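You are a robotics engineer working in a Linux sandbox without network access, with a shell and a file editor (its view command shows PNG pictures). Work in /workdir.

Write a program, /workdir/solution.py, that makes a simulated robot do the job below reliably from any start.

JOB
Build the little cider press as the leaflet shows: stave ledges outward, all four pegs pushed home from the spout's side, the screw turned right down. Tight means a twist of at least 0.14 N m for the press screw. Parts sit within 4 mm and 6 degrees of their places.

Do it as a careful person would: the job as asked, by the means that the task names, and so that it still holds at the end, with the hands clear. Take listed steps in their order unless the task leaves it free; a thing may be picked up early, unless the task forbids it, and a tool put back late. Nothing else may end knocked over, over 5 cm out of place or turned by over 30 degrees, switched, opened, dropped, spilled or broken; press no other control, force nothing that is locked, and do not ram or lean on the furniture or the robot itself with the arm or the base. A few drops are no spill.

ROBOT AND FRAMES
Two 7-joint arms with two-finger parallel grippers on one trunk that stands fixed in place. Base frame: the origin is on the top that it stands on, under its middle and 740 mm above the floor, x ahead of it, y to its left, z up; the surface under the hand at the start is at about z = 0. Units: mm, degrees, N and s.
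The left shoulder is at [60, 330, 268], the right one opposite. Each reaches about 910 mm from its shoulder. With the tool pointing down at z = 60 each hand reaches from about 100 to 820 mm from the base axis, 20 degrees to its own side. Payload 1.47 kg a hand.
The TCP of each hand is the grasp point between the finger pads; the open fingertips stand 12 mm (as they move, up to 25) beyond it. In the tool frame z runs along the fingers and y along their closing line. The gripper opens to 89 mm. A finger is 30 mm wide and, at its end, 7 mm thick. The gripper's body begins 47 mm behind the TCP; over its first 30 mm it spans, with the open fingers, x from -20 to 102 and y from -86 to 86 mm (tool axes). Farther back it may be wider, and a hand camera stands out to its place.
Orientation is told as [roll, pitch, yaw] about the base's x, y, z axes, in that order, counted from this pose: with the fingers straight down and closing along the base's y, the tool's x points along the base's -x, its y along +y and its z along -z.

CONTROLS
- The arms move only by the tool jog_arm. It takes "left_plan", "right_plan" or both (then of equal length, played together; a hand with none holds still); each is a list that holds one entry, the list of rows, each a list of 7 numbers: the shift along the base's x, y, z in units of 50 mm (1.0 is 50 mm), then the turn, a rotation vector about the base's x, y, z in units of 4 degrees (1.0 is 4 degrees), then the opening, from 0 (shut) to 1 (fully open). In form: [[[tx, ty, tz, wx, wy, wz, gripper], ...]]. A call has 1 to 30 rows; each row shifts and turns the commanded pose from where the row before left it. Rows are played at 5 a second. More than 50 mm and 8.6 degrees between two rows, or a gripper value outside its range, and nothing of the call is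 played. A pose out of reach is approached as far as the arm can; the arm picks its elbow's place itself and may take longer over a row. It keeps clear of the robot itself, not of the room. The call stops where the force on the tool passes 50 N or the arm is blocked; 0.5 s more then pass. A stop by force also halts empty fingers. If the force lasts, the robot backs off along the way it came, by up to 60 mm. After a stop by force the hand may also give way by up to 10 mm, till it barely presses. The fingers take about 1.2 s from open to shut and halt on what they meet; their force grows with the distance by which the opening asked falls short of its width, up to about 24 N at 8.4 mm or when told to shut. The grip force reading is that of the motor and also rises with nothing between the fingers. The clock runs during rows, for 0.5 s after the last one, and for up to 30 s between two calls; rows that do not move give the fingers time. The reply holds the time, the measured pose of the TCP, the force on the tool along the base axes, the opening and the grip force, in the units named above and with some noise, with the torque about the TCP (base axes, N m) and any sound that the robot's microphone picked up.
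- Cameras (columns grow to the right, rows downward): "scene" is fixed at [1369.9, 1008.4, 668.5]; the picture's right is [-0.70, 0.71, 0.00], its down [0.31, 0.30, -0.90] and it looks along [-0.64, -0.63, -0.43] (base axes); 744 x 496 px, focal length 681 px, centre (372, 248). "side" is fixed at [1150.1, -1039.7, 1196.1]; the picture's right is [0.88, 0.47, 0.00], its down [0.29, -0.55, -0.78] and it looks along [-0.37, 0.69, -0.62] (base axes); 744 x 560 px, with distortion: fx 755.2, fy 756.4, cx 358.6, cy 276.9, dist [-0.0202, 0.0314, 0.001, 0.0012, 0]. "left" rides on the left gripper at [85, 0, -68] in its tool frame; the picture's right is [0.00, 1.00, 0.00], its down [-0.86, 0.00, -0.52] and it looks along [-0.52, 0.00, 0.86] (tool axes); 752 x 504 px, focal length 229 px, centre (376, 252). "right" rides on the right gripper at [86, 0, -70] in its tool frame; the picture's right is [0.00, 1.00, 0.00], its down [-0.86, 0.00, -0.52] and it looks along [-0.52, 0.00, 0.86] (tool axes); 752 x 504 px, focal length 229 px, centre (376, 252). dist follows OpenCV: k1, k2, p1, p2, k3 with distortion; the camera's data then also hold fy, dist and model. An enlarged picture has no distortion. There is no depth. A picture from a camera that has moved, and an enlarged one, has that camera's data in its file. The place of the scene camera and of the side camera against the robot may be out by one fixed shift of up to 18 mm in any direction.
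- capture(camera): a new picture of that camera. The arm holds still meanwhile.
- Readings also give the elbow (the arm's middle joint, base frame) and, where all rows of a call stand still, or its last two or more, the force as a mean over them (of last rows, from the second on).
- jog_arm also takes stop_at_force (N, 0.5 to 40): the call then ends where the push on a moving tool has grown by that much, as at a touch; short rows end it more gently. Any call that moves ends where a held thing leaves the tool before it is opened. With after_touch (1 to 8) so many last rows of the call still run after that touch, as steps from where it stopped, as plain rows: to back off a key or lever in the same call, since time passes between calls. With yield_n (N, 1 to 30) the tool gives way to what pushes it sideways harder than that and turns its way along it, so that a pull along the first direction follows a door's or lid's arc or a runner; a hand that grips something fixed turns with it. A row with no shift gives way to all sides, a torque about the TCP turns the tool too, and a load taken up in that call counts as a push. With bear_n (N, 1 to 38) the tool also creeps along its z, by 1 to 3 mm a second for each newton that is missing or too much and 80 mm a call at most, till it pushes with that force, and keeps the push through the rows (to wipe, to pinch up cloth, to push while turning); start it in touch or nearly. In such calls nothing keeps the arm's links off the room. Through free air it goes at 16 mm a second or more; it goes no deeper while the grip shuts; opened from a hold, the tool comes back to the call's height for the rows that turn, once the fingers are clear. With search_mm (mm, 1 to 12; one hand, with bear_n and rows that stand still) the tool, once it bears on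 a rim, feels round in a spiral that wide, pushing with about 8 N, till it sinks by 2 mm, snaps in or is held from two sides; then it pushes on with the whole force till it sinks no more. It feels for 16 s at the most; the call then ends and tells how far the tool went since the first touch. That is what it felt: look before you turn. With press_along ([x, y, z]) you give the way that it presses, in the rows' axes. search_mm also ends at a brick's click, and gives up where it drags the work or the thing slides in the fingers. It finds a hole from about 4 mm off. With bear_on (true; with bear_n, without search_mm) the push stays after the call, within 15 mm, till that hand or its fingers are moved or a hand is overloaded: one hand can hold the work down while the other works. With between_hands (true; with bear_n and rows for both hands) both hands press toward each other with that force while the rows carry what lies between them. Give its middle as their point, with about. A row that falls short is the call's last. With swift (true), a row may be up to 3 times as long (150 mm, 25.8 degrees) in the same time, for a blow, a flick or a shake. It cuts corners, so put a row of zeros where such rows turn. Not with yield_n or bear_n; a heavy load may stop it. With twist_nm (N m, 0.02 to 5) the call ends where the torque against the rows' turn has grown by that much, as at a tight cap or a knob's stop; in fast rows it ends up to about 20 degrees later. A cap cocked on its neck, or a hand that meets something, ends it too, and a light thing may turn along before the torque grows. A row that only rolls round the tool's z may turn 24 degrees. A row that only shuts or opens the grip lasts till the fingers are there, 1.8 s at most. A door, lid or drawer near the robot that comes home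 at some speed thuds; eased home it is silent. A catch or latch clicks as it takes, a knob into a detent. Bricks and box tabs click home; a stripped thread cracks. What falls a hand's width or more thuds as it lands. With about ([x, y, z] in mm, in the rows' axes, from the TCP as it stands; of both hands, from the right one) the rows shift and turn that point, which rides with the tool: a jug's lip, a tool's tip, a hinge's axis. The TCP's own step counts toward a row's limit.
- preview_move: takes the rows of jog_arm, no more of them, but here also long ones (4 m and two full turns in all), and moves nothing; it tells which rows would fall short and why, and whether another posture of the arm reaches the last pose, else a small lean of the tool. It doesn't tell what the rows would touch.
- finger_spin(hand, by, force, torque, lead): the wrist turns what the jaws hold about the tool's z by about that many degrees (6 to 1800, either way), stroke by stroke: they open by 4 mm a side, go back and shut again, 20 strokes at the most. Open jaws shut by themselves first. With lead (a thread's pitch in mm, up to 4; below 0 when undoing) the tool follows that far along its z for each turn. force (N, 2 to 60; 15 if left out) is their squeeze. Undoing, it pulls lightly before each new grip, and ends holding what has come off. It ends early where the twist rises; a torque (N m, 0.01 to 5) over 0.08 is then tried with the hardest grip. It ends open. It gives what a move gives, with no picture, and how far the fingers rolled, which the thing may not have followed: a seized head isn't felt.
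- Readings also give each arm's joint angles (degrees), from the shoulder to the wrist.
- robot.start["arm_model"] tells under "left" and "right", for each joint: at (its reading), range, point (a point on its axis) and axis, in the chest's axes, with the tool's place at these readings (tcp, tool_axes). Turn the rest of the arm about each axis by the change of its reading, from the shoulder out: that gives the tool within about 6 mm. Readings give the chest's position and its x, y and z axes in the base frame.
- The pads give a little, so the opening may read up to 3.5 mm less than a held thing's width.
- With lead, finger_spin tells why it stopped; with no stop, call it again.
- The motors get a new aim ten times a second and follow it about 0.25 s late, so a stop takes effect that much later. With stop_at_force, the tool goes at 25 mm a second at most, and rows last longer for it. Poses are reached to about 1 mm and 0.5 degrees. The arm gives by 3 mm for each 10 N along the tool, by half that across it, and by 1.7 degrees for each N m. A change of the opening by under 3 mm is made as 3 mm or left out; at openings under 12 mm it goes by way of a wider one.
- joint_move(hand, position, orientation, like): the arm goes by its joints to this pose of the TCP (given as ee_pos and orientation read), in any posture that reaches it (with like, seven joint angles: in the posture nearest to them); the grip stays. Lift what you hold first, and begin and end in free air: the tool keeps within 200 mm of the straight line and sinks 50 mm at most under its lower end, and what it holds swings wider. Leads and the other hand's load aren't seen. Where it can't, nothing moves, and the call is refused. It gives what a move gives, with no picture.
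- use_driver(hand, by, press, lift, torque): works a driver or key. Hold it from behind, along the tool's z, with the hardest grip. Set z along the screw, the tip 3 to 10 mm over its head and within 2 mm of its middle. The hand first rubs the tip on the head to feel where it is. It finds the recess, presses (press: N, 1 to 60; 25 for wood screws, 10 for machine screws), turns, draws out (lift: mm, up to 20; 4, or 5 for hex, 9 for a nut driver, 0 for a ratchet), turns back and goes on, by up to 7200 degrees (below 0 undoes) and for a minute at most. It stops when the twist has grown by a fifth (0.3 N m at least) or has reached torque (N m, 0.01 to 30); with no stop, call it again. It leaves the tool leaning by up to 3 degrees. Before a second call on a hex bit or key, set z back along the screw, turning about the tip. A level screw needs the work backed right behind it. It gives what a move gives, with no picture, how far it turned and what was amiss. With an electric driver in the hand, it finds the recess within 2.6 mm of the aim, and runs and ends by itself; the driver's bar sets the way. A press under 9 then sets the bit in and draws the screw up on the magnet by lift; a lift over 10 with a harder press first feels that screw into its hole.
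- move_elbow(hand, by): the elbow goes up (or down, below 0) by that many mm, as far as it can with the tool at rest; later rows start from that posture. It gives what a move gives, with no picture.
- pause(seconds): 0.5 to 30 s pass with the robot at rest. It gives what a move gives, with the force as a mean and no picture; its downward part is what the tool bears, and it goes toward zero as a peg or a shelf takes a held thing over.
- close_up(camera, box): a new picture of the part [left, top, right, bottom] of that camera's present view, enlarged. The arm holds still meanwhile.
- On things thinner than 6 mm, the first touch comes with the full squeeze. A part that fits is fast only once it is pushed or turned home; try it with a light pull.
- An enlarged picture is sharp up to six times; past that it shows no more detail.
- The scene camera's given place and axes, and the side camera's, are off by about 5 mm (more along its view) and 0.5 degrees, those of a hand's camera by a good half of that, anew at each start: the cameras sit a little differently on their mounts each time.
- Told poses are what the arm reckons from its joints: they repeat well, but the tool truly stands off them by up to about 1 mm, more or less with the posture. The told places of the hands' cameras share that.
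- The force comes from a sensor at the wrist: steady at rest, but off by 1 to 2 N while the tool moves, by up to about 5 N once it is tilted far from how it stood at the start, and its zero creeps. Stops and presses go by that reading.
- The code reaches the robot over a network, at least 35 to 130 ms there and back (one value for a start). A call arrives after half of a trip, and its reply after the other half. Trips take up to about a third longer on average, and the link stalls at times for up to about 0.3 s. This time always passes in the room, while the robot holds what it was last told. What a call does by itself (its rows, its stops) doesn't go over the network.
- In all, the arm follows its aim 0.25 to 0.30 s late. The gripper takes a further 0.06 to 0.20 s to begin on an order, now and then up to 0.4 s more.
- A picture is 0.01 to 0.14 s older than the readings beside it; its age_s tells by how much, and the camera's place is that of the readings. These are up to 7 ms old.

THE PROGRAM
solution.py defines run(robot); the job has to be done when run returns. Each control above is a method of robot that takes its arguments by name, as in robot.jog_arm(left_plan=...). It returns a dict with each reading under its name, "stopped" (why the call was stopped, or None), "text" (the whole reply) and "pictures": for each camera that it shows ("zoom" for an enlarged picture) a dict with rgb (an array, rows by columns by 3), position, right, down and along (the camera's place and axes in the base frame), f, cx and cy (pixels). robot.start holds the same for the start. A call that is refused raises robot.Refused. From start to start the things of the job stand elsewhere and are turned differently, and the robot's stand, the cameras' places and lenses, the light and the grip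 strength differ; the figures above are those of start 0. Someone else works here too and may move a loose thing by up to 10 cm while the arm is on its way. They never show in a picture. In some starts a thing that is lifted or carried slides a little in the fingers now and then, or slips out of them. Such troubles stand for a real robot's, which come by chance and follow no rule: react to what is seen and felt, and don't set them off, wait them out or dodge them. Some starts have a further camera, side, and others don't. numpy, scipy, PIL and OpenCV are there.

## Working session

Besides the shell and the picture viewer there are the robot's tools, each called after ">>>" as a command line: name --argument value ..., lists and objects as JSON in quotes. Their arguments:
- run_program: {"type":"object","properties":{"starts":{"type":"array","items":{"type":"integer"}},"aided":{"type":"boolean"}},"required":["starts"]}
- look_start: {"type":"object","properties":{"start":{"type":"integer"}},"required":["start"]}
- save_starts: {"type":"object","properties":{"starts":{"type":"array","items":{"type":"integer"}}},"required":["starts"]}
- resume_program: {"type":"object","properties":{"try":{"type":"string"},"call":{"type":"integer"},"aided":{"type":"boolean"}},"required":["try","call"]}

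Start 0 reads:
clock: 0.0
left_ee_pos: [341.1, 312.4, 366.4]
left_orientation: [0.0, 0.0, 0.0]
left_ft_force: [0.0, 0.0, 0.0]
left_ft_torque: [0.0, 0.0, 0.0]
left_finger_gap: 88.8
left_grasp_force: 0.1
left_joint angles: [55.1, -47.1, -30.2, 125.6, -21.8, 96.9, -149.3]
left_elbow: [-23.8, 495.8, 501.2]
right_ee_pos: [461.5, -27.7, 279.5]
right_orientation: [0.0, 0.1, 0.1]
right_ft_force: [0.0, 0.0, 0.0]
right_ft_torque: [0.0, 0.0, 0.0]
right_finger_gap: 88.8
right_grasp_force: 0.1
right_joint angles: [25.9, 4.9, 11.6, 102.7, -1.0, 72.6, -142.3]
right_elbow: [124.0, -287.0, 555.9]
chest position: [0.0, -0.1, 267.9]
chest axes: [[1.0, 0.0, 0.0], [0.0, 1.0, 0.0], [0.0, 0.0, 1.0]]
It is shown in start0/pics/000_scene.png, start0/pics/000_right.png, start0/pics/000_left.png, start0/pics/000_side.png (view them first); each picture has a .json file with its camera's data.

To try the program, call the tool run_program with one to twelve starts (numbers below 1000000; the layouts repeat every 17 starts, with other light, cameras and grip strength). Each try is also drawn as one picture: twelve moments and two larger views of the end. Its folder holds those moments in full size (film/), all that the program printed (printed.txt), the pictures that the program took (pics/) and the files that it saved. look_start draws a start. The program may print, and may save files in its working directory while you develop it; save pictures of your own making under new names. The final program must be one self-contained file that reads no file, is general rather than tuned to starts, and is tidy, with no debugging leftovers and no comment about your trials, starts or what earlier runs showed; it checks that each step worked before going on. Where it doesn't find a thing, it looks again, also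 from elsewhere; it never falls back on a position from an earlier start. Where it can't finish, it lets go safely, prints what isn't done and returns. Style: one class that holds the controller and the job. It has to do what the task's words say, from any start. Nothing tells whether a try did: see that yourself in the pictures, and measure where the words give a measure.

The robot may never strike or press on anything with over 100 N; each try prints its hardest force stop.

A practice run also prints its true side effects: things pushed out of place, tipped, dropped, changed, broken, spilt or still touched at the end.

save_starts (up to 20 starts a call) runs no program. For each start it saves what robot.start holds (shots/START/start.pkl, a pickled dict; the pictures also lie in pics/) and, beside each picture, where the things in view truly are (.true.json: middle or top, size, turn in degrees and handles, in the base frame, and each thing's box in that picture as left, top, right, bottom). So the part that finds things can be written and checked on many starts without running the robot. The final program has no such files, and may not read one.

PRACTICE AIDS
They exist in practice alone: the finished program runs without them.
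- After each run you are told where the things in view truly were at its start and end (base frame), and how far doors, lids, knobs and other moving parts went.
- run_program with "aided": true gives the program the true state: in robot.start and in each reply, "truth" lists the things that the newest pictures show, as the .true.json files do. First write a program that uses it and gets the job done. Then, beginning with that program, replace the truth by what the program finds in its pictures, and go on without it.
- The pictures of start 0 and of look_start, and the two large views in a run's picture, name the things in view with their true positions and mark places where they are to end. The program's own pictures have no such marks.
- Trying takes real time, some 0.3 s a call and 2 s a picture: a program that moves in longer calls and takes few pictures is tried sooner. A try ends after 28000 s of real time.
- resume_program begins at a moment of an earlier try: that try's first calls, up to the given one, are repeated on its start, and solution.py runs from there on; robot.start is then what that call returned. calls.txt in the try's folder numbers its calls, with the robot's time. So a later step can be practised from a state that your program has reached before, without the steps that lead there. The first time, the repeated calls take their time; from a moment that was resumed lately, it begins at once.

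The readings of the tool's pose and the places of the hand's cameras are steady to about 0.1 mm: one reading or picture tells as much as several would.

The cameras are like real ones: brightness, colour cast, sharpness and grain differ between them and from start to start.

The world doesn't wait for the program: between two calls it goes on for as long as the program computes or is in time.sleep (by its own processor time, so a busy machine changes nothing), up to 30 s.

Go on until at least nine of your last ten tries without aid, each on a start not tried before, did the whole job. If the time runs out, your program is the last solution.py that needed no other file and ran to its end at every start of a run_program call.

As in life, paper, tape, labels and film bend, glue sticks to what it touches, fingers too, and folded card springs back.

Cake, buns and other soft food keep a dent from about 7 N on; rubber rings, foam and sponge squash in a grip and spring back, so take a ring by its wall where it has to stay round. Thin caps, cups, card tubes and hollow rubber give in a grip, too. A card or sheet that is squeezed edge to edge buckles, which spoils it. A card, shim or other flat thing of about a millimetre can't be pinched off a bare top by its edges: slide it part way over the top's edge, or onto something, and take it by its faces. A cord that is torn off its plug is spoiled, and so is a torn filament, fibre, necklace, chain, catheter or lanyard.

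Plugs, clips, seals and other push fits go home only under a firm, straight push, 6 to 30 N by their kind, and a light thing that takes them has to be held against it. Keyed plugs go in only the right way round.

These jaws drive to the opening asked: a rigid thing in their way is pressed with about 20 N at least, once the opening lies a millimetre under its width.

```bash
cd /workdir; ls -laR . | head -100; nproc; free -g; python3 --version
```

```text
.:
total 16
drwxr-xr-x  4 agent agent 4096 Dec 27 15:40 .
drwxr-xr-x 22 root  root  4096 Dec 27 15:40 ..
drwxr-xr-x  2 agent agent 4096 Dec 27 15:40 pics
drwxr-xr-x  3 agent agent 4096 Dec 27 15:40 start0

./pics:
total 8
drwxr-xr-x 2 agent agent 4096 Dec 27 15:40 .
drwxr-xr-x 4 agent agent 4096 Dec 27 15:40 ..

./start0:
total 12
drwxr-xr-x 3 agent agent 4096 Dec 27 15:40 .
drwxr-xr-x 4 agent agent 4096 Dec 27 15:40 ..
drwxr-xr-x 2 agent agent 4096 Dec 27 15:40 pics

./start0/pics:
total 2336
drwxr-xr-x 2 agent agent   4096 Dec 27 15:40 .
drwxr-xr-x 3 agent agent   4096 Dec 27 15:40 ..
-rw-r--r-- 1 agent agent    194 Jan  1  1970 000_left.json
-rw-r--r-- 1 agent agent 504394 Jan  1  1970 000_left.png
-rw-r--r-- 1 agent agent    190 Jan  1  1970 000_right.json
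-rw-r--r-- 1 agent agent 553205 Jan  1  1970 000_right.png
-rw-r--r-- 1 agent agent    195 Jan  1  1970 000_scene.json
-rw-r--r-- 1 agent agent 600769 Jan  1  1970 000_scene.png
-rw-r--r-- 1 agent agent    275 Jan  1  1970 000_side.json
-rw-r--r-- 1 agent agent 696418 Jan  1  1970 000_side.png
2
               total        used        free      shared  buff/cache   available
Mem:               3           0           3           0           0           3
Swap:              0           0           0
Python 3.13.15
```

View /workdir/start0/pics/000_scene.png

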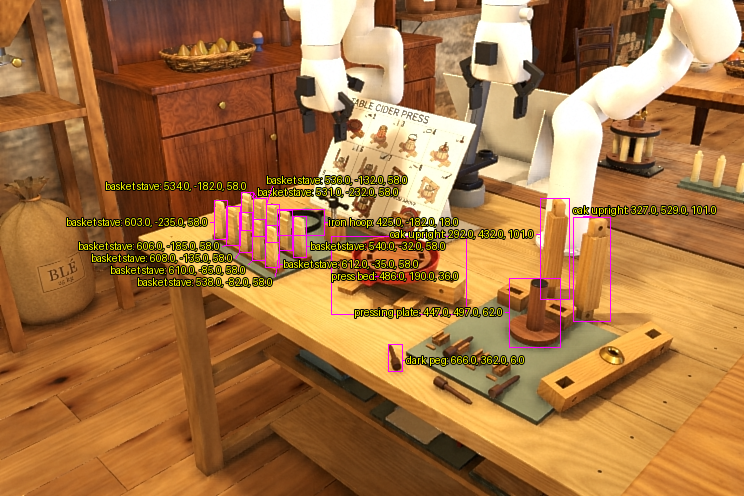

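View /workdir/start0/pics/000_right.png

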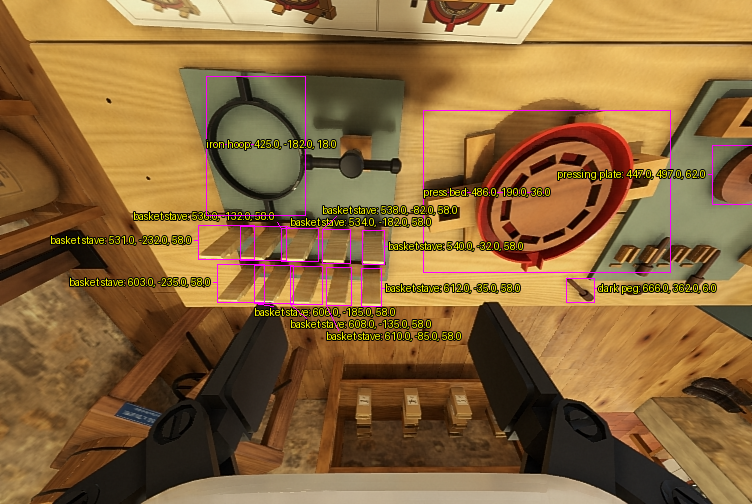

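View /workdir/start0/pics/000_left.png

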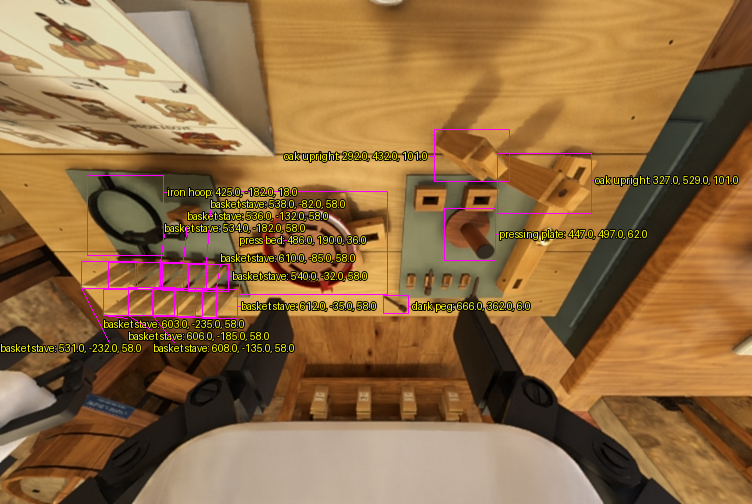

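View /workdir/start0/pics/000_side.png

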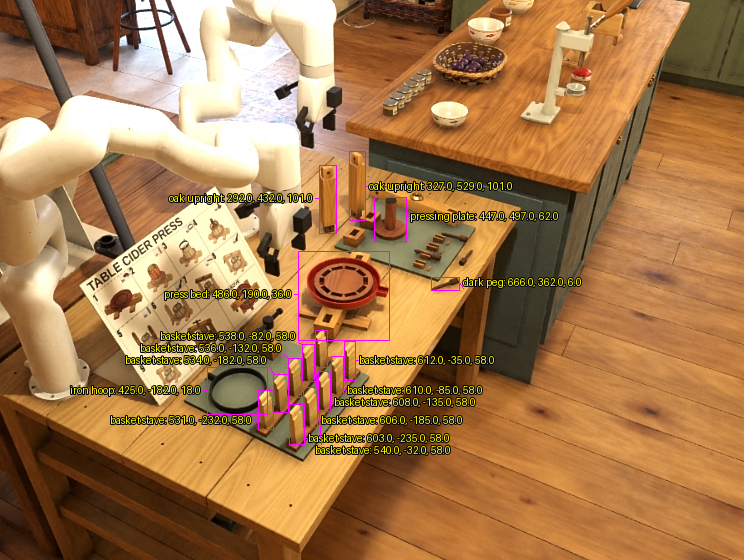

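>>> save_starts --starts '[0,1,2,3,4,5,6,7,8,9,10,11,12,13,14,15,16]'

```text
shots/0: start.pkl, pics/000_scene.true.json, pics/000_right.true.json, pics/000_left.true.json, pics/000_side.true.json
shots/1: start.pkl, pics/000_scene.true.json, pics/000_right.true.json, pics/000_left.true.json, pics/000_side.true.json
shots/2: start.pkl, pics/000_scene.true.json, pics/000_right.true.json, pics/000_left.true.json, pics/000_side.true.json
shots/3: start.pkl, pics/000_scene.true.json, pics/000_right.true.json, pics/000_left.true.json, pics/000_side.true.json
shots/4: start.pkl, pics/000_scene.true.json, pics/000_right.true.json, pics/000_left.true.json, pics/000_side.true.json
shots/5: start.pkl, pics/000_scene.true.json, pics/000_right.true.json, pics/000_left.true.json, pics/000_side.true.json
shots/6: start.pkl, pics/000_scene.true.json, pics/000_right.true.json, pics/000_left.true.json, pics/000_side.true.json
shots/7: start.pkl, pics/000_scene.true.json, pics/000_right.true.json, pics/000_left.true.json, pics/000_side.true.json
shots/8: start.pkl, pics/000_scene.true.json, pics/000_right.true.json, pics/000_left.true.json, pics/000_side.true.json
shots/9: start.pkl, pics/000_scene.true.json, pics/000_right.true.json, pics/000_left.true.json, pics/000_side.true.json
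shots/10: start.pkl, pics/000_scene.true.json, pics/000_right.true.json, pics/000_left.true.json, pics/000_side.true.json
shots/11: start.pkl, pics/000_scene.true.json, pics/000_right.true.json, pics/000_left.true.json, pics/000_side.true.json
shots/12: start.pkl, pics/000_scene.true.json, pics/000_right.true.json, pics/000_left.true.json, pics/000_side.true.json
shots/13: start.pkl, pics/000_scene.true.json, pics/000_right.true.json, pics/000_left.true.json, pics/000_side.true.json
shots/14: start.pkl, pics/000_scene.true.json, pics/000_right.true.json, pics/000_left.true.json, pics/000_side.true.json
shots/15: start.pkl, pics/000_scene.true.json, pics/000_right.true.json, pics/000_left.true.json, pics/000_side.true.json
shots/16: start.pkl, pics/000_scene.true.json, pics/000_right.true.json, pics/000_left.true.json, pics/000_side.true.json
```

```bash
cd /workdir; cat start0/pics/*.json; ls -R shots | head -40; pip list 2>/dev/null
```

```text
{"position": [255.8, 312.2, 434.2], "right": [0.0015, 1.0, -0.0006], "down": [0.8564, -0.0011, 0.5163], "along": [0.5163, -0.0013, -0.8564], "f": 228.7, "cx": 376.0, "cy": 252.0, "age_s": 0.032}{"position": [375.5, -27.3, 349.9], "right": [0.0003, 1.0, -0.001], "down": [0.8569, 0.0002, 0.5155], "along": [0.5155, -0.001, -0.857], "f": 228.7, "cx": 376.0, "cy": 252.0, "age_s": 0.055}{"position": [1369.9, 1008.4, 668.5], "right": [-0.702, 0.7122, 0.0], "down": [0.3075, 0.3031, -0.902], "along": [-0.6424, -0.6332, -0.4317], "f": 681.4, "cx": 372.0, "cy": 248.0, "age_s": 0.057}{"position": [1150.1, -1039.7, 1196.1], "right": [0.8827, 0.4699, 0.0], "down": [0.2931, -0.5506, -0.7816], "along": [-0.3673, 0.6899, -0.6238], "f": 755.2, "cx": 358.6, "cy": 276.9, "fy": 756.4, "dist": [-0.0202, 0.0314, 0.001, 0.0012, 0], "model": "radial",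 "age_s": 0.057}shots:
0
1
10
11
12
13
14
15
16
2
3
4
5
6
7
8
9

shots/0:
pics
start.pkl

shots/0/pics:
000_left.json
000_left.png
000_left.true.json
000_right.json
000_right.png
000_right.true.json
000_scene.json
000_scene.png
000_scene.true.json
000_side.json
000_side.png
000_side.true.json

shots/1:
pics
start.pkl
```

```bash
cd /workdir; cat shots/0/pics/000_scene.true.json; echo; python3 -c "
import pickle
s=pickle.load(open('shots/0/start.pkl','rb'))
for k,v in s.items():
    if k=='pictures':
        for c,p in v.items(): print(c,{kk:(vv.shape if kk=='rgb' else vv) for kk,vv in p.items()})
    else: print(k,':',v)
"; python3 -c "import cv2,scipy,numpy,PIL;print(cv2.__version__,scipy.__version__,numpy.__version__,PIL.__version__)"; which gcc g++ cc; python3 -c "import matplotlib"; python3 -c "import numba"; python3 -c "import torch"
```

```text
{"time_s": 0.0, "things": [{"name": "press bed", "centre": [486.0, 190.0, 36.0], "size": [290.0, 193.0, 72.0], "yaw": 101.0, "tilt": 0, "foot_top_z": [0.0, 72.0], "box": [331, 236, 466, 314]}, {"name": "basket stave", "centre": [603.0, -235.0, 58.0], "size": [11.0, 27.0, 96.0], "yaw": -2.0, "tilt": 0, "foot_top_z": [10.0, 106.0], "box": [214, 200, 227, 239]}, {"name": "basket stave", "centre": [606.0, -185.0, 58.0], "size": [11.0, 27.0, 96.0], "yaw": -2.0, "tilt": 0, "foot_top_z": [10.0, 106.0], "box": [226, 206, 240, 245]}, {"name": "basket stave", "centre": [608.0, -135.0, 58.0], "size": [11.0, 27.0, 96.0], "yaw": -2.0, "tilt": 0, "foot_top_z": [10.0, 106.0], "box": [239, 212, 252, 252]}, {"name": "basket stave", "centre": [610.0, -85.0, 58.0], "size": [11.0, 27.0, 96.0], "yaw": -2.0, "tilt": 0, "foot_top_z": [10.0, 106.0], "box": [252, 219, 265, 260]}, {"name": "basket stave", "centre": [612.0, -35.0, 58.0], "size": [11.0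, 27.0, 96.0], "yaw": -2.0, "tilt": 0, "foot_top_z": [10.0, 106.0], "box": [265, 225, 279, 267]}, {"name": "basket stave", "centre": [531.0, -232.0, 58.0], "size": [11.0, 27.0, 96.0], "yaw": -2.0, "tilt": 0, "foot_top_z": [10.0, 106.0], "box": [241, 192, 253, 230]}, {"name": "basket stave", "centre": [534.0, -182.0, 58.0], "size": [11.0, 27.0, 96.0], "yaw": -2.0, "tilt": 0, "foot_top_z": [10.0, 106.0], "box": [253, 198, 266, 236]}, {"name": "basket stave", "centre": [536.0, -132.0, 58.0], "size": [11.0, 27.0, 96.0], "yaw": -2.0, "tilt": 0, "foot_top_z": [10.0, 106.0], "box": [266, 204, 279, 242]}, {"name": "basket stave", "centre": [538.0, -82.0, 58.0], "size": [11.0, 27.0, 96.0], "yaw": -2.0, "tilt": 0, "foot_top_z": [10.0, 106.0], "box": [279, 210, 292, 250]}, {"name": "basket stave", "centre": [540.0, -32.0, 58.0], "size": [11.0, 27.0, 96.0], "yaw": -2.0, "tilt": 0, "foot_top_z": [10.0, 106.0], "box": [293, 216, 306, 257]}, {"name": "iron hoop", "centre": [425.0, -182.0, 18.0], "size": [118.0, 164.0, 16.0], "yaw": 88.0, "tilt": 0, "foot_top_z": [10.0, 26.0], "box": [277, 209, 324, 235]}, {"name": "pressing plate", "centre": [447.0, 497.0, 62.0], "size": [88.0, 88.0, 104.0], "yaw": -97.0, "tilt": 0, "foot_top_z": [10.0, 114.0], "box": [509, 278, 560, 347]}, {"name": "oak upright", "centre": [292.0, 432.0, 101.0], "size": [36.0, 30.0, 202.0], "yaw": 50.0, "tilt": 0, "foot_top_z": [0.0, 202.0], "box": [540, 198, 569, 299]}, {"name": "oak upright", "centre": [327.0, 529.0, 101.0], "size": [36.0, 30.0, 202.0], "yaw": 159.0, "tilt": 0, "foot_top_z": [0.0, 202.0], "box": [573, 217, 610, 321]}, {"name": "dark peg", "centre": [666.0, 362.0, 6.0], "size": [15.0, 73.0, 15.0], "yaw": -127.0, "tilt": 90, "foot_top_z": [-4.0, 17.0], "box": [388, 344, 402, 371]}]}
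stopped : None
text : clock: 0.0
left_ee_pos: [341.1, 312.4, 366.4]
left_orientation: [0.0, 0.0, 0.0]
left_ft_force: [0.0, 0.0, 0.0]
left_ft_torque: [0.0, 0.0, 0.0]
left_finger_gap: 88.8
left_grasp_force: 0.1
left_joint angles: [55.1, -47.1, -30.2, 125.6, -21.8, 96.9, -149.3]
left_elbow: [-23.8, 495.8, 501.2]
right_ee_pos: [461.5, -27.7, 279.5]
right_orientation: [0.0, 0.1, 0.1]
right_ft_force: [0.0, 0.0, 0.0]
right_ft_torque: [0.0, 0.0, 0.0]
right_finger_gap: 88.8
right_grasp_force: 0.1
right_joint angles: [25.9, 4.9, 11.6, 102.7, -1.0, 72.6, -142.3]
right_elbow: [124.0, -287.0, 555.9]
chest position: [0.0, -0.1, 267.9]
chest axes: [[1.0, 0.0, 0.0], [0.0, 1.0, 0.0], [0.0, 0.0, 1.0]]
clock : 0.0
left_ee_pos : [341.1, 312.4, 366.4]
left_orientation : [0.0, 0.0, 0.0]
left_ft_force : [0.0, 0.0, 0.0]
left_ft_torque : [0.0, 0.0, 0.0]
left_finger_gap : 88.8
left_grasp_force : 0.1
left_joint angles : [55.1, -47.1, -30.2, 125.6, -21.8, 96.9, -149.3]
left_elbow : [-23.8, 495.8, 501.2]
right_ee_pos : [461.5, -27.7, 279.5]
right_orientation : [0.0, 0.1, 0.1]
right_ft_force : [0.0, 0.0, 0.0]
right_ft_torque : [0.0, 0.0, 0.0]
right_finger_gap : 88.8
right_grasp_force : 0.1
right_joint angles : [25.9, 4.9, 11.6, 102.7, -1.0, 72.6, -142.3]
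right_elbow : [124.0, -287.0, 555.9]
chest position : [0.0, -0.1, 267.9]
chest axes : [[1.0, 0.0, 0.0], [0.0, 1.0, 0.0], [0.0, 0.0, 1.0]]
scene {'position': array([1369.9, 1008.4,  668.5]), 'right': array([-0.702 ,  0.7122,  0.    ]), 'down': array([ 0.3075,  0.3031, -0.902 ]), 'along': array([-0.6424, -0.6332, -0.4317]), 'f': 681.4, 'cx': 372.0, 'cy': 248.0, 'age_s': 0.057, 'rgb': (496, 744, 3)}
right {'position': array([375.5, -27.3, 349.9]), 'right': array([ 3.e-04,  1.e+00, -1.e-03]), 'down': array([8.569e-01, 2.000e-04, 5.155e-01]), 'along': array([ 0.5155, -0.001 , -0.857 ]), 'f': 228.7, 'cx': 376.0, 'cy': 252.0, 'age_s': 0.055, 'rgb': (504, 752, 3)}
left {'position': array([255.8, 312.2, 434.2]), 'right': array([ 1.5e-03,  1.0e+00, -6.0e-04]), 'down': array([ 0.8564, -0.0011,  0.5163]), 'along': array([ 0.5163, -0.0013, -0.8564]), 'f': 228.7, 'cx': 376.0, 'cy': 252.0, 'age_s': 0.032, 'rgb': (504, 752, 3)}
side {'position': array([ 1150.1, -1039.7,  1196.1]), 'right': array([0.8827, 0.4699, 0.    ]), 'down': array([ 0.2931, -0.5506, -0.7816]), 'along': array([-0.3673,  0.6899, -0.6238]), 'f': 755.2, 'cx': 358.6, 'cy': 276.9, 'fy': 756.4, 'dist': array([-0.0202,  0.0314,  0.001 ,  0.0012,  0.    ]), 'model': 'radial', 'age_s': 0.057, 'rgb': (560, 744, 3)}
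arm_model : {'left': {'at': [55.08, -47.14, -30.19, 125.55, -21.8, 96.9, -149.28], 'range': [[-175.0, 175.0], [-116.0, 118.0], [-175.0, 175.0], [-3.0, 181.0], [-175.0, 175.0], [-95.0, 178.0], [-175.0, 175.0]], 'point': [[60.0, 330.0, 0.0], [60.0, 330.0, 0.0], [-62.9, 506.1, 199.4], [-23.6, 495.9, 232.6], [275.9, 351.2, 345.1], [275.9, 351.2, 345.1], [341.2, 312.4, 248.1]], 'axis': [[0.0, 0.0, -1.0], [0.82, 0.5724, 0.0], [0.4196, -0.601, -0.6803], [0.513, 0.7753, -0.3686], [-0.8532, 0.5075, -0.12], [0.5112, 0.8595, 0.0002], [0.0, -0.0002, 1.0]], 'slides': [False, False, False, False, False, False, False], 'tcp': [341.2, 312.4, 98.3], 'tool_axes': [[-1.0, 0.0003, 0.0], [0.0003, 1.0, 0.0002], [0.0, 0.0002, -1.0]]}, 'right': {'at': [25.92, 4.94, 11.57, 102.66, -1.01, 72.56, -142.3], 'range': [[-175.0, 175.0], [-116.0, 118.0], [-175.0, 175.0], [-3.0, 181.0], [-175.0, 175.0], [-95.0, 178.0], [-175.0, 175.0]], 'point': [[60.0, -330.0, 0.0], [60.0, -330.0, 0.0], [82.7, -319.0, 291.9], [124.2, -287.1, 287.5], [401.7, -73.9, 258.4], [401.7, -73.9, 258.4], [461.7, -27.4, 161.3]], 'axis': [[0.0, 0.0, 1.0], [-0.4371, 0.8994, 0.0], [0.0775, 0.0377, 0.9963], [-0.608, 0.7938, 0.0173], [0.754, 0.584, -0.3008], [-0.6122, 0.7907, 0.0005], [-0.0012, -0.0004, -1.0]], 'slides': [False, False, False, False, False, False, False], 'tcp': [461.5, -27.5, 11.5], 'tool_axes': [[-1.0, -0.0009, 0.0012], [-0.0009, 1.0, -0.0004], [-0.0012, -0.0004, -1.0]]}}
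4.12.0 1.16.1 2.3.5 12.3.0which: no gcc in (/usr/local/sbin:/usr/local/bin:/usr/sbin:/usr/bin:/sbin:/bin)
which: no g++ in (/usr/local/sbin:/usr/local/bin:/usr/sbin:/usr/bin:/sbin:/bin)
which: no cc in (/usr/local/sbin:/usr/local/bin:/usr/sbin:/usr/bin:/sbin:/bin)
Traceback (most recent call last):
  File "<string>", line 1, in <module>
    import matplotlib
ModuleNotFoundError: No module named 'matplotlib'
Traceback (most recent call last):
  File "<string>", line 1, in <module>
    import numba
ModuleNotFoundError: No module named 'numba'
Traceback (most recent call last):
  File "<string>", line 1, in <module>
    import torch
ModuleNotFoundError: No module named 'torch'
```

```bash
cd /workdir; mkdir -p tmp; cat > tools.py <<'E'
import numpy as np, cv2, pickle, json, glob, os
from PIL import Image
def montage(ims, cols, out, scale=1.0):
    ims=[cv2.resize(i,None,fx=scale,fy=scale,interpolation=cv2.INTER_AREA if scale<1 else cv2.INTER_CUBIC) if scale!=1 else i for i in ims]
    h=max(i.shape[0] for i in ims); w=max(i.shape[1] for i in ims)
    rows=(len(ims)+cols-1)//cols
    M=np.zeros((rows*h,cols*w,3),np.uint8)
    for k,i in enumerate(ims):
        r,c=divmod(k,cols); M[r*h:r*h+i.shape[0],c*w:c*w+i.shape[1]]=i
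    Image.fromarray(M).save(out)
def start(n): return pickle.load(open(f'/workdir/shots/{n}/start.pkl','rb'))
E
python3 - <<'E'
from tools import *
for n in range(17):
    s=start(n)
    print(n, list(s['pictures']), s['left_ee_pos'], s['left_orientation'], s['right_ee_pos'], s['right_orientation'], s['chest position'], s['pictures']['scene']['position'], s['pictures']['scene']['f'], s['pictures']['left']['f'], s['pictures']['right']['f'], s['arm_model']['left']['point'][0])
    th={}
    for f in glob.glob(f'shots/{n}/pics/*.true.json'):
        for t in json.load(open(f))['things']:
            th[(t['name'],tuple(t['centre']))]=t
    st=[t for t in th.values() if t['name']=='basket stave']
    print('    staves',len(st),np.mean([t['centre'] for t in st],0).round(), sorted(set(t['yaw'] for t in st)), st[0]['size'])
    for t in th.values():
        if t['name']!='basket stave': print('    ',t['name'],t['centre'],t['size'],t['yaw'],t['tilt'])
ims=[start(n)['pictures']['scene']['rgb'] for n in range(17)]
montage(ims[:6],2,'tmp/m1.png');montage(ims[6:12],2,'tmp/m2.png');montage(ims[12:],2,'tmp/m3.png')
E
```

```text
0 ['scene', 'right', 'left', 'side'] [341.1, 312.4, 366.4] [0.0, 0.0, 0.0] [461.5, -27.7, 279.5] [0.0, 0.1, 0.1] [0.0, -0.1, 267.9] [1369.9 1008.4  668.5] 681.4 228.7 228.7 [60.0, 330.0, 0.0]
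    staves 10 [ 572. -134.   58.] [-2.0] [11.0, 27.0, 96.0]
     press bed [486.0, 190.0, 36.0] [290.0, 193.0, 72.0] 101.0 0
     iron hoop [425.0, -182.0, 18.0] [118.0, 164.0, 16.0] 88.0 0
     pressing plate [447.0, 497.0, 62.0] [88.0, 88.0, 104.0] -97.0 0
     oak upright [292.0, 432.0, 101.0] [36.0, 30.0, 202.0] 50.0 0
     oak upright [327.0, 529.0, 101.0] [36.0, 30.0, 202.0] 159.0 0
     dark peg [666.0, 362.0, 6.0] [15.0, 73.0, 15.0] -127.0 90
1 ['scene', 'right', 'left', 'side'] [379.6, 375.9, 315.8] [0.0, 0.0, 0.0] [522.0, -561.2, 313.9] [0.0, -0.1, 0.0] [0.2, 0.1, 268.2] [1039.8  851.5  607.1] 548.2 228.7 228.7 [60.0, 330.0, 0.0]
    staves 10 [ 578. -124.   58.] [3.0] [11.0, 27.0, 96.0]
     press bed [448.0, 190.0, 36.0] [290.0, 193.0, 72.0] 81.0 0
     iron hoop [423.0, -203.0, 18.0] [118.0, 164.0, 16.0] -94.0 0
     pressing plate [452.0, 464.0, 62.0] [88.0, 88.0, 104.0] -112.0 0
     oak upright [300.0, 421.0, 101.0] [36.0, 30.0, 202.0] 74.0 0
     oak upright [297.0, 515.0, 101.0] [36.0, 30.0, 202.0] 150.0 0
     dark peg [583.0, 395.0, 22.0] [15.0, 73.0, 15.0] 90.0 0
2 ['scene', 'right', 'left', 'side'] [364.0, 285.4, 333.9] [0.0, 0.0, 0.1] [460.5, -44.6, 362.3] [0.0, 0.1, 0.1] [0.0, -0.1, 268.1] [1259.3 -492.8  356.5] 597.7 228.7 228.7 [60.0, 330.0, 0.0]
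    staves 10 [ 573. -138.   58.] [-4.0] [11.0, 27.0, 96.0]
     press bed [507.0, 182.0, 36.0] [290.0, 193.0, 72.0] 85.0 0
     iron hoop [426.0, -184.0, 18.0] [118.0, 164.0, 16.0] 86.0 0
     pressing plate [473.0, 468.0, 62.0] [88.0, 88.0, 104.0] 1.0 0
     oak upright [312.0, 432.0, 101.0] [36.0, 30.0, 202.0] 179.0 0
     oak upright [311.0, 520.0, 101.0] [36.0, 30.0, 202.0] -130.0 0
     dark peg [599.0, 419.0, 22.0] [15.0, 73.0, 15.0] 92.0 0
3 ['scene', 'right', 'left', 'side'] [353.5, 300.0, 331.2] [-0.1, -0.1, 0.2] [384.4, -77.8, 303.8] [-0.1, -0.1, 0.0] [0.1, 0.1, 267.9] [940.9 990.5 552.5] 584.9 228.7 228.7 [60.0, 330.0, 0.0]
    staves 10 [578. -92.  58.] [7.0] [11.0, 27.0, 96.0]
     press bed [493.0, 204.0, 36.0] [290.0, 193.0, 72.0] 173.0 0
     iron hoop [442.0, -164.0, 18.0] [118.0, 164.0, 16.0] 97.0 0
     pressing plate [474.0, 428.0, 62.0] [88.0, 88.0, 104.0] 77.0 0
     oak upright [387.0, 408.0, 112.0] [36.0, 30.0, 202.0] 93.0 0
     oak upright [285.0, 444.0, 101.0] [36.0, 30.0, 202.0] -134.0 0
     dark peg [631.0, 382.0, 15.0] [15.0, 73.0, 15.0] -24.0 160
4 ['scene', 'right', 'left', 'side'] [421.7, 327.8, 279.7] [0.0, 0.0, 0.0] [433.9, -330.1, 279.5] [0.0, 0.0, 0.0] [-0.3, -0.1, 267.9] [ 913.  -672.   578.2] 626.6 228.7 228.7 [60.0, 330.0, 0.0]
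    staves 10 [ 587. -140.   58.] [-4.0] [11.0, 27.0, 96.0]
     press bed [463.0, 197.0, 36.0] [290.0, 193.0, 72.0] 85.0 0
     iron hoop [426.0, -205.0, 18.0] [118.0, 164.0, 16.0] 67.0 0
     pressing plate [469.0, 455.0, 62.0] [88.0, 88.0, 104.0] 81.0 0
     oak upright [313.0, 339.0, 101.0] [36.0, 30.0, 202.0] 95.0 0
     oak upright [454.0, 524.0, 44.0] [36.0, 30.0, 202.0] -53.0 102
     dark peg [678.0, 414.0, 6.0] [15.0, 73.0, 15.0] 168.0 120
5 ['scene', 'right', 'left', 'side'] [322.8, 221.7, 376.8] [0.0, 0.0, 0.1] [389.3, -43.3, 300.9] [0.0, 0.0, 0.0] [0.0, -0.1, 268.1] [1168.8 -919.2  585.5] 681.4 228.7 228.7 [60.0, 330.0, 0.0]
    staves 10 [ 578. -142.   58.] [-6.0] [11.0, 27.0, 96.0]
     press bed [465.0, 195.0, 36.0] [290.0, 193.0, 72.0] 85.0 0
     iron hoop [429.0, -181.0, 18.0] [118.0, 164.0, 16.0] 84.0 0
     pressing plate [480.0, 474.0, 62.0] [88.0, 88.0, 104.0] -17.0 0
     oak upright [297.0, 519.0, 101.0] [36.0, 30.0, 202.0] -86.0 0
     oak upright [329.0, 414.0, 101.0] [36.0, 30.0, 202.0] -48.0 0
     dark peg [680.0, 399.0, 6.0] [15.0, 73.0, 15.0] -111.0 90
6 ['scene', 'right', 'left', 'side'] [368.7, 279.7, 348.4] [0.0, 0.0, 0.0] [382.2, -81.7, 341.2] [-0.1, 0.1, 0.0] [-0.1, 0.2, 268.0] [874.8 946.4 353.5] 629.0 228.7 228.7 [60.0, 330.0, 0.0]
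    staves 10 [ 571. -131.   58.] [5.0] [11.0, 27.0, 96.0]
     press bed [475.0, 188.0, 36.0] [290.0, 193.0, 72.0] 90.0 0
     iron hoop [432.0, -197.0, 18.0] [118.0, 164.0, 16.0] 95.0 0
     pressing plate [482.0, 456.0, 62.0] [88.0, 88.0, 104.0] 88.0 0
     oak upright [415.0, 367.0, 24.0] [36.0, 30.0, 202.0] -77.0 94
     oak upright [289.0, 389.0, 101.0] [36.0, 30.0, 202.0] 138.0 0
     dark peg [579.0, 393.0, 22.0] [15.0, 73.0, 15.0] 88.0 0
7 ['scene', 'right', 'left', 'side'] [451.4, 366.9, 288.1] [-0.1, 0.0, 0.0] [461.8, -24.9, 343.6] [0.0, 0.0, 0.1] [0.0, 0.0, 268.1] [1104.7 -907.8  695.3] 681.4 228.7 228.7 [60.0, 330.0, 0.0]
    staves 10 [ 581. -142.   58.] [-5.0] [11.0, 27.0, 96.0]
     press bed [445.0, 173.0, 36.0] [290.0, 193.0, 72.0] 90.0 0
     iron hoop [433.0, -185.0, 18.0] [118.0, 164.0, 16.0] 85.0 0
     pressing plate [474.0, 499.0, 62.0] [88.0, 88.0, 104.0] -18.0 0
     oak upright [324.0, 421.0, 101.0] [36.0, 30.0, 202.0] -128.0 0
     oak upright [291.0, 531.0, 101.0] [36.0, 30.0, 202.0] -54.0 0
     dark peg [679.0, 389.0, 10.0] [15.0, 73.0, 15.0] -87.0 12
8 ['scene', 'right', 'left', 'side'] [383.4, 258.7, 314.7] [-0.1, -0.1, -0.1] [462.1, -19.2, 345.5] [0.1, 0.1, 0.0] [-0.0, 0.0, 267.9] [ 808.1 1073.8  449.1] 629.7 228.7 228.7 [60.0, 330.0, 0.0]
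    staves 10 [ 577. -134.   58.] [-1.0] [11.0, 27.0, 96.0]
     press bed [487.0, 198.0, 36.0] [290.0, 193.0, 72.0] 89.0 0
     iron hoop [432.0, -187.0, 18.0] [118.0, 164.0, 16.0] 89.0 0
     pressing plate [485.0, 455.0, 62.0] [88.0, 88.0, 104.0] 90.0 0
     oak upright [328.0, 560.0, 101.0] [36.0, 30.0, 202.0] 134.0 0
     oak upright [439.0, 563.0, 25.0] [36.0, 30.0, 202.0] -113.0 90
     dark peg [584.0, 395.0, 22.0] [15.0, 73.0, 15.0] 90.0 0
9 ['scene', 'right', 'left', 'side'] [488.8, 430.8, 271.5] [0.0, 0.0, 0.0] [380.1, -91.9, 356.2] [0.1, 0.1, 0.0] [0.1, 0.1, 267.9] [1153.5 -558.9  363.4] 644.1 228.7 228.7 [60.0, 330.0, 0.0]
    staves 10 [ 574. -147.   58.] [5.0] [11.0, 27.0, 96.0]
     press bed [498.0, 198.0, 36.0] [290.0, 193.0, 72.0] 90.0 0
     iron hoop [435.0, -214.0, 18.0] [118.0, 164.0, 16.0] 95.0 0
     pressing plate [499.0, 463.0, 62.0] [88.0, 88.0, 104.0] 90.0 0
     oak upright [342.0, 384.0, 21.0] [36.0, 30.0, 202.0] -153.0 90
     oak upright [303.0, 525.0, 101.0] [36.0, 30.0, 202.0] 101.0 0
     dark peg [629.0, 380.0, 15.0] [15.0, 73.0, 15.0] -143.0 152
10 ['scene', 'right', 'left', 'side'] [382.7, 259.4, 328.7] [0.0, 0.1, 0.0] [460.7, -43.5, 359.4] [0.0, 0.0, 0.0] [-0.2, 0.1, 268.1] [1540.9 -660.   433.1] 681.4 228.7 228.7 [60.0, 330.0, 0.0]
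    staves 10 [ 576. -139.   58.] [-6.0] [11.0, 27.0, 96.0]
     press bed [487.0, 182.0, 36.0] [290.0, 193.0, 72.0] 90.0 0
     iron hoop [428.0, -179.0, 18.0] [118.0, 164.0, 16.0] 84.0 0
     pressing plate [485.0, 455.0, 62.0] [88.0, 88.0, 104.0] 90.0 0
     oak upright [320.0, 440.0, 101.0] [36.0, 30.0, 202.0] -152.0 0
     oak upright [314.0, 570.0, 101.0] [36.0, 30.0, 202.0] 144.0 0
     dark peg [661.0, 378.0, 13.0] [15.0, 73.0, 15.0] -119.0 16
11 ['scene', 'right', 'left', 'side'] [377.5, 266.4, 313.5] [-0.1, 0.0, -0.1] [461.4, -35.1, 353.0] [0.0, 0.0, 0.0] [-0.1, 0.1, 268.0] [1178.4 -943.1  512.7] 681.4 228.7 228.7 [60.0, 330.0, 0.0]
    staves 10 [ 564. -130.   58.] [-2.0] [11.0, 27.0, 96.0]
     press bed [502.0, 182.0, 36.0] [290.0, 193.0, 72.0] 92.0 0
     iron hoop [418.0, -181.0, 18.0] [118.0, 164.0, 16.0] 88.0 0
     pressing plate [453.0, 406.0, 62.0] [88.0, 88.0, 104.0] -73.0 0
     oak upright [304.0, 418.0, 101.0] [36.0, 30.0, 202.0] -31.0 0
     oak upright [238.0, 591.0, 18.0] [36.0, 30.0, 202.0] -151.0 90
     dark peg [584.0, 395.0, 22.0] [15.0, 73.0, 15.0] 90.0 0
12 ['scene', 'right', 'left', 'side'] [413.6, 284.8, 285.1] [0.0, 0.1, 0.0] [527.3, -85.5, 357.3] [0.0, 0.0, 0.0] [0.0, -0.0, 268.0] [ 863.8 -672.   434.6] 645.3 228.7 228.7 [60.0, 330.0, 0.0]
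    staves 10 [ 572. -145.   58.] [-3.0] [11.0, 27.0, 96.0]
     press bed [470.0, 194.0, 36.0] [290.0, 193.0, 72.0] 90.0 0
     iron hoop [425.0, -192.0, 18.0] [118.0, 164.0, 16.0] 87.0 0
     pressing plate [491.0, 485.0, 62.0] [88.0, 88.0, 104.0] 88.0 0
     oak upright [489.0, 539.0, 37.0] [36.0, 30.0, 202.0] 120.0 94
     oak upright [330.0, 462.0, 101.0] [36.0, 30.0, 202.0] 39.0 0
     dark peg [678.0, 447.0, 11.0] [15.0, 73.0, 15.0] -88.0 13
13 ['scene', 'right', 'left', 'side'] [431.7, 355.3, 280.9] [0.0, 0.0, 0.1] [390.2, -31.7, 285.3] [0.0, 0.0, 0.1] [0.0, -0.0, 268.0] [ 886.5 -668.   492.9] 650.8 228.7 228.7 [60.0, 330.0, 0.0]
    staves 10 [ 564. -124.   58.] [1.0] [11.0, 27.0, 96.0]
     press bed [487.0, 182.0, 36.0] [290.0, 193.0, 72.0] 94.0 0
     iron hoop [421.0, -181.0, 18.0] [118.0, 164.0, 16.0] 91.0 0
     pressing plate [485.0, 455.0, 62.0] [88.0, 88.0, 104.0] 90.0 0
     oak upright [416.0, 313.0, 59.0] [36.0, 30.0, 202.0] -176.0 67
     oak upright [325.0, 349.0, 101.0] [36.0, 30.0, 202.0] 128.0 0
     dark peg [583.0, 395.0, 22.0] [15.0, 73.0, 15.0] 90.0 0
14 ['scene', 'right', 'left', 'side'] [382.5, 260.1, 352.0] [0.0, 0.0, -0.1] [388.0, -52.8, 320.9] [0.0, 0.0, 0.1] [-0.1, 0.0, 268.1] [ 737.3 -709.8  361.7] 641.2 228.7 228.7 [60.0, 330.0, 0.0]
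    staves 10 [ 575. -136.   58.] [-1.0] [11.0, 27.0, 96.0]
     press bed [494.0, 176.0, 36.0] [290.0, 193.0, 72.0] 88.0 0
     iron hoop [430.0, -188.0, 18.0] [118.0, 164.0, 16.0] 89.0 0
     pressing plate [474.0, 481.0, 62.0] [88.0, 88.0, 104.0] -154.0 0
     oak upright [285.0, 372.0, 101.0] [36.0, 30.0, 202.0] -14.0 0
     oak upright [472.0, 405.0, 28.0] [36.0, 30.0, 202.0] 94.0 90
     dark peg [583.0, 395.0, 22.0] [15.0, 73.0, 15.0] 90.0 0
15 ['scene', 'right', 'left', 'side'] [367.4, 281.3, 346.5] [0.0, -0.1, 0.0] [462.3, -7.5, 367.7] [0.0, 0.0, 0.1] [-0.1, 0.1, 268.0] [ 982.1 -647.9  449.1] 670.6 228.7 228.7 [60.0, 330.0, 0.0]
    staves 10 [ 562. -114.   58.] [2.0] [11.0, 27.0, 96.0]
     press bed [486.0, 190.0, 36.0] [290.0, 193.0, 72.0] 90.0 0
     iron hoop [420.0, -173.0, 18.0] [118.0, 164.0, 16.0] 92.0 0
     pressing plate [474.0, 439.0, 62.0] [88.0, 88.0, 104.0] -163.0 0
     oak upright [260.0, 600.0, 16.0] [36.0, 30.0, 202.0] 58.0 91
     oak upright [328.0, 367.0, 21.0] [36.0, 30.0, 202.0] -124.0 90
     dark peg [634.0, 396.0, 17.0] [15.0, 73.0, 15.0] -81.0 13
16 ['scene', 'right', 'left', 'side'] [345.7, 308.1, 358.2] [-0.1, -0.1, 0.1] [460.9, -39.1, 359.1] [0.0, 0.0, 0.0] [-0.0, 0.1, 268.0] [1076.2 -551.2  490.1] 638.2 228.7 228.7 [60.0, 330.0, 0.0]
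    staves 10 [ 578. -132.   58.] [1.0] [11.0, 27.0, 96.0]
     press bed [493.0, 216.0, 36.0] [290.0, 193.0, 72.0] 2.0 0
     iron hoop [434.0, -188.0, 18.0] [118.0, 164.0, 16.0] 91.0 0
     pressing plate [447.0, 461.0, 62.0] [88.0, 88.0, 104.0] 108.0 0
     oak upright [429.0, 350.0, 101.0] [36.0, 30.0, 202.0] 82.0 0
     oak upright [321.0, 382.0, 101.0] [36.0, 30.0, 202.0] -62.0 0
     dark peg [648.0, 355.0, 6.0] [15.0, 73.0, 15.0] -105.0 120
```

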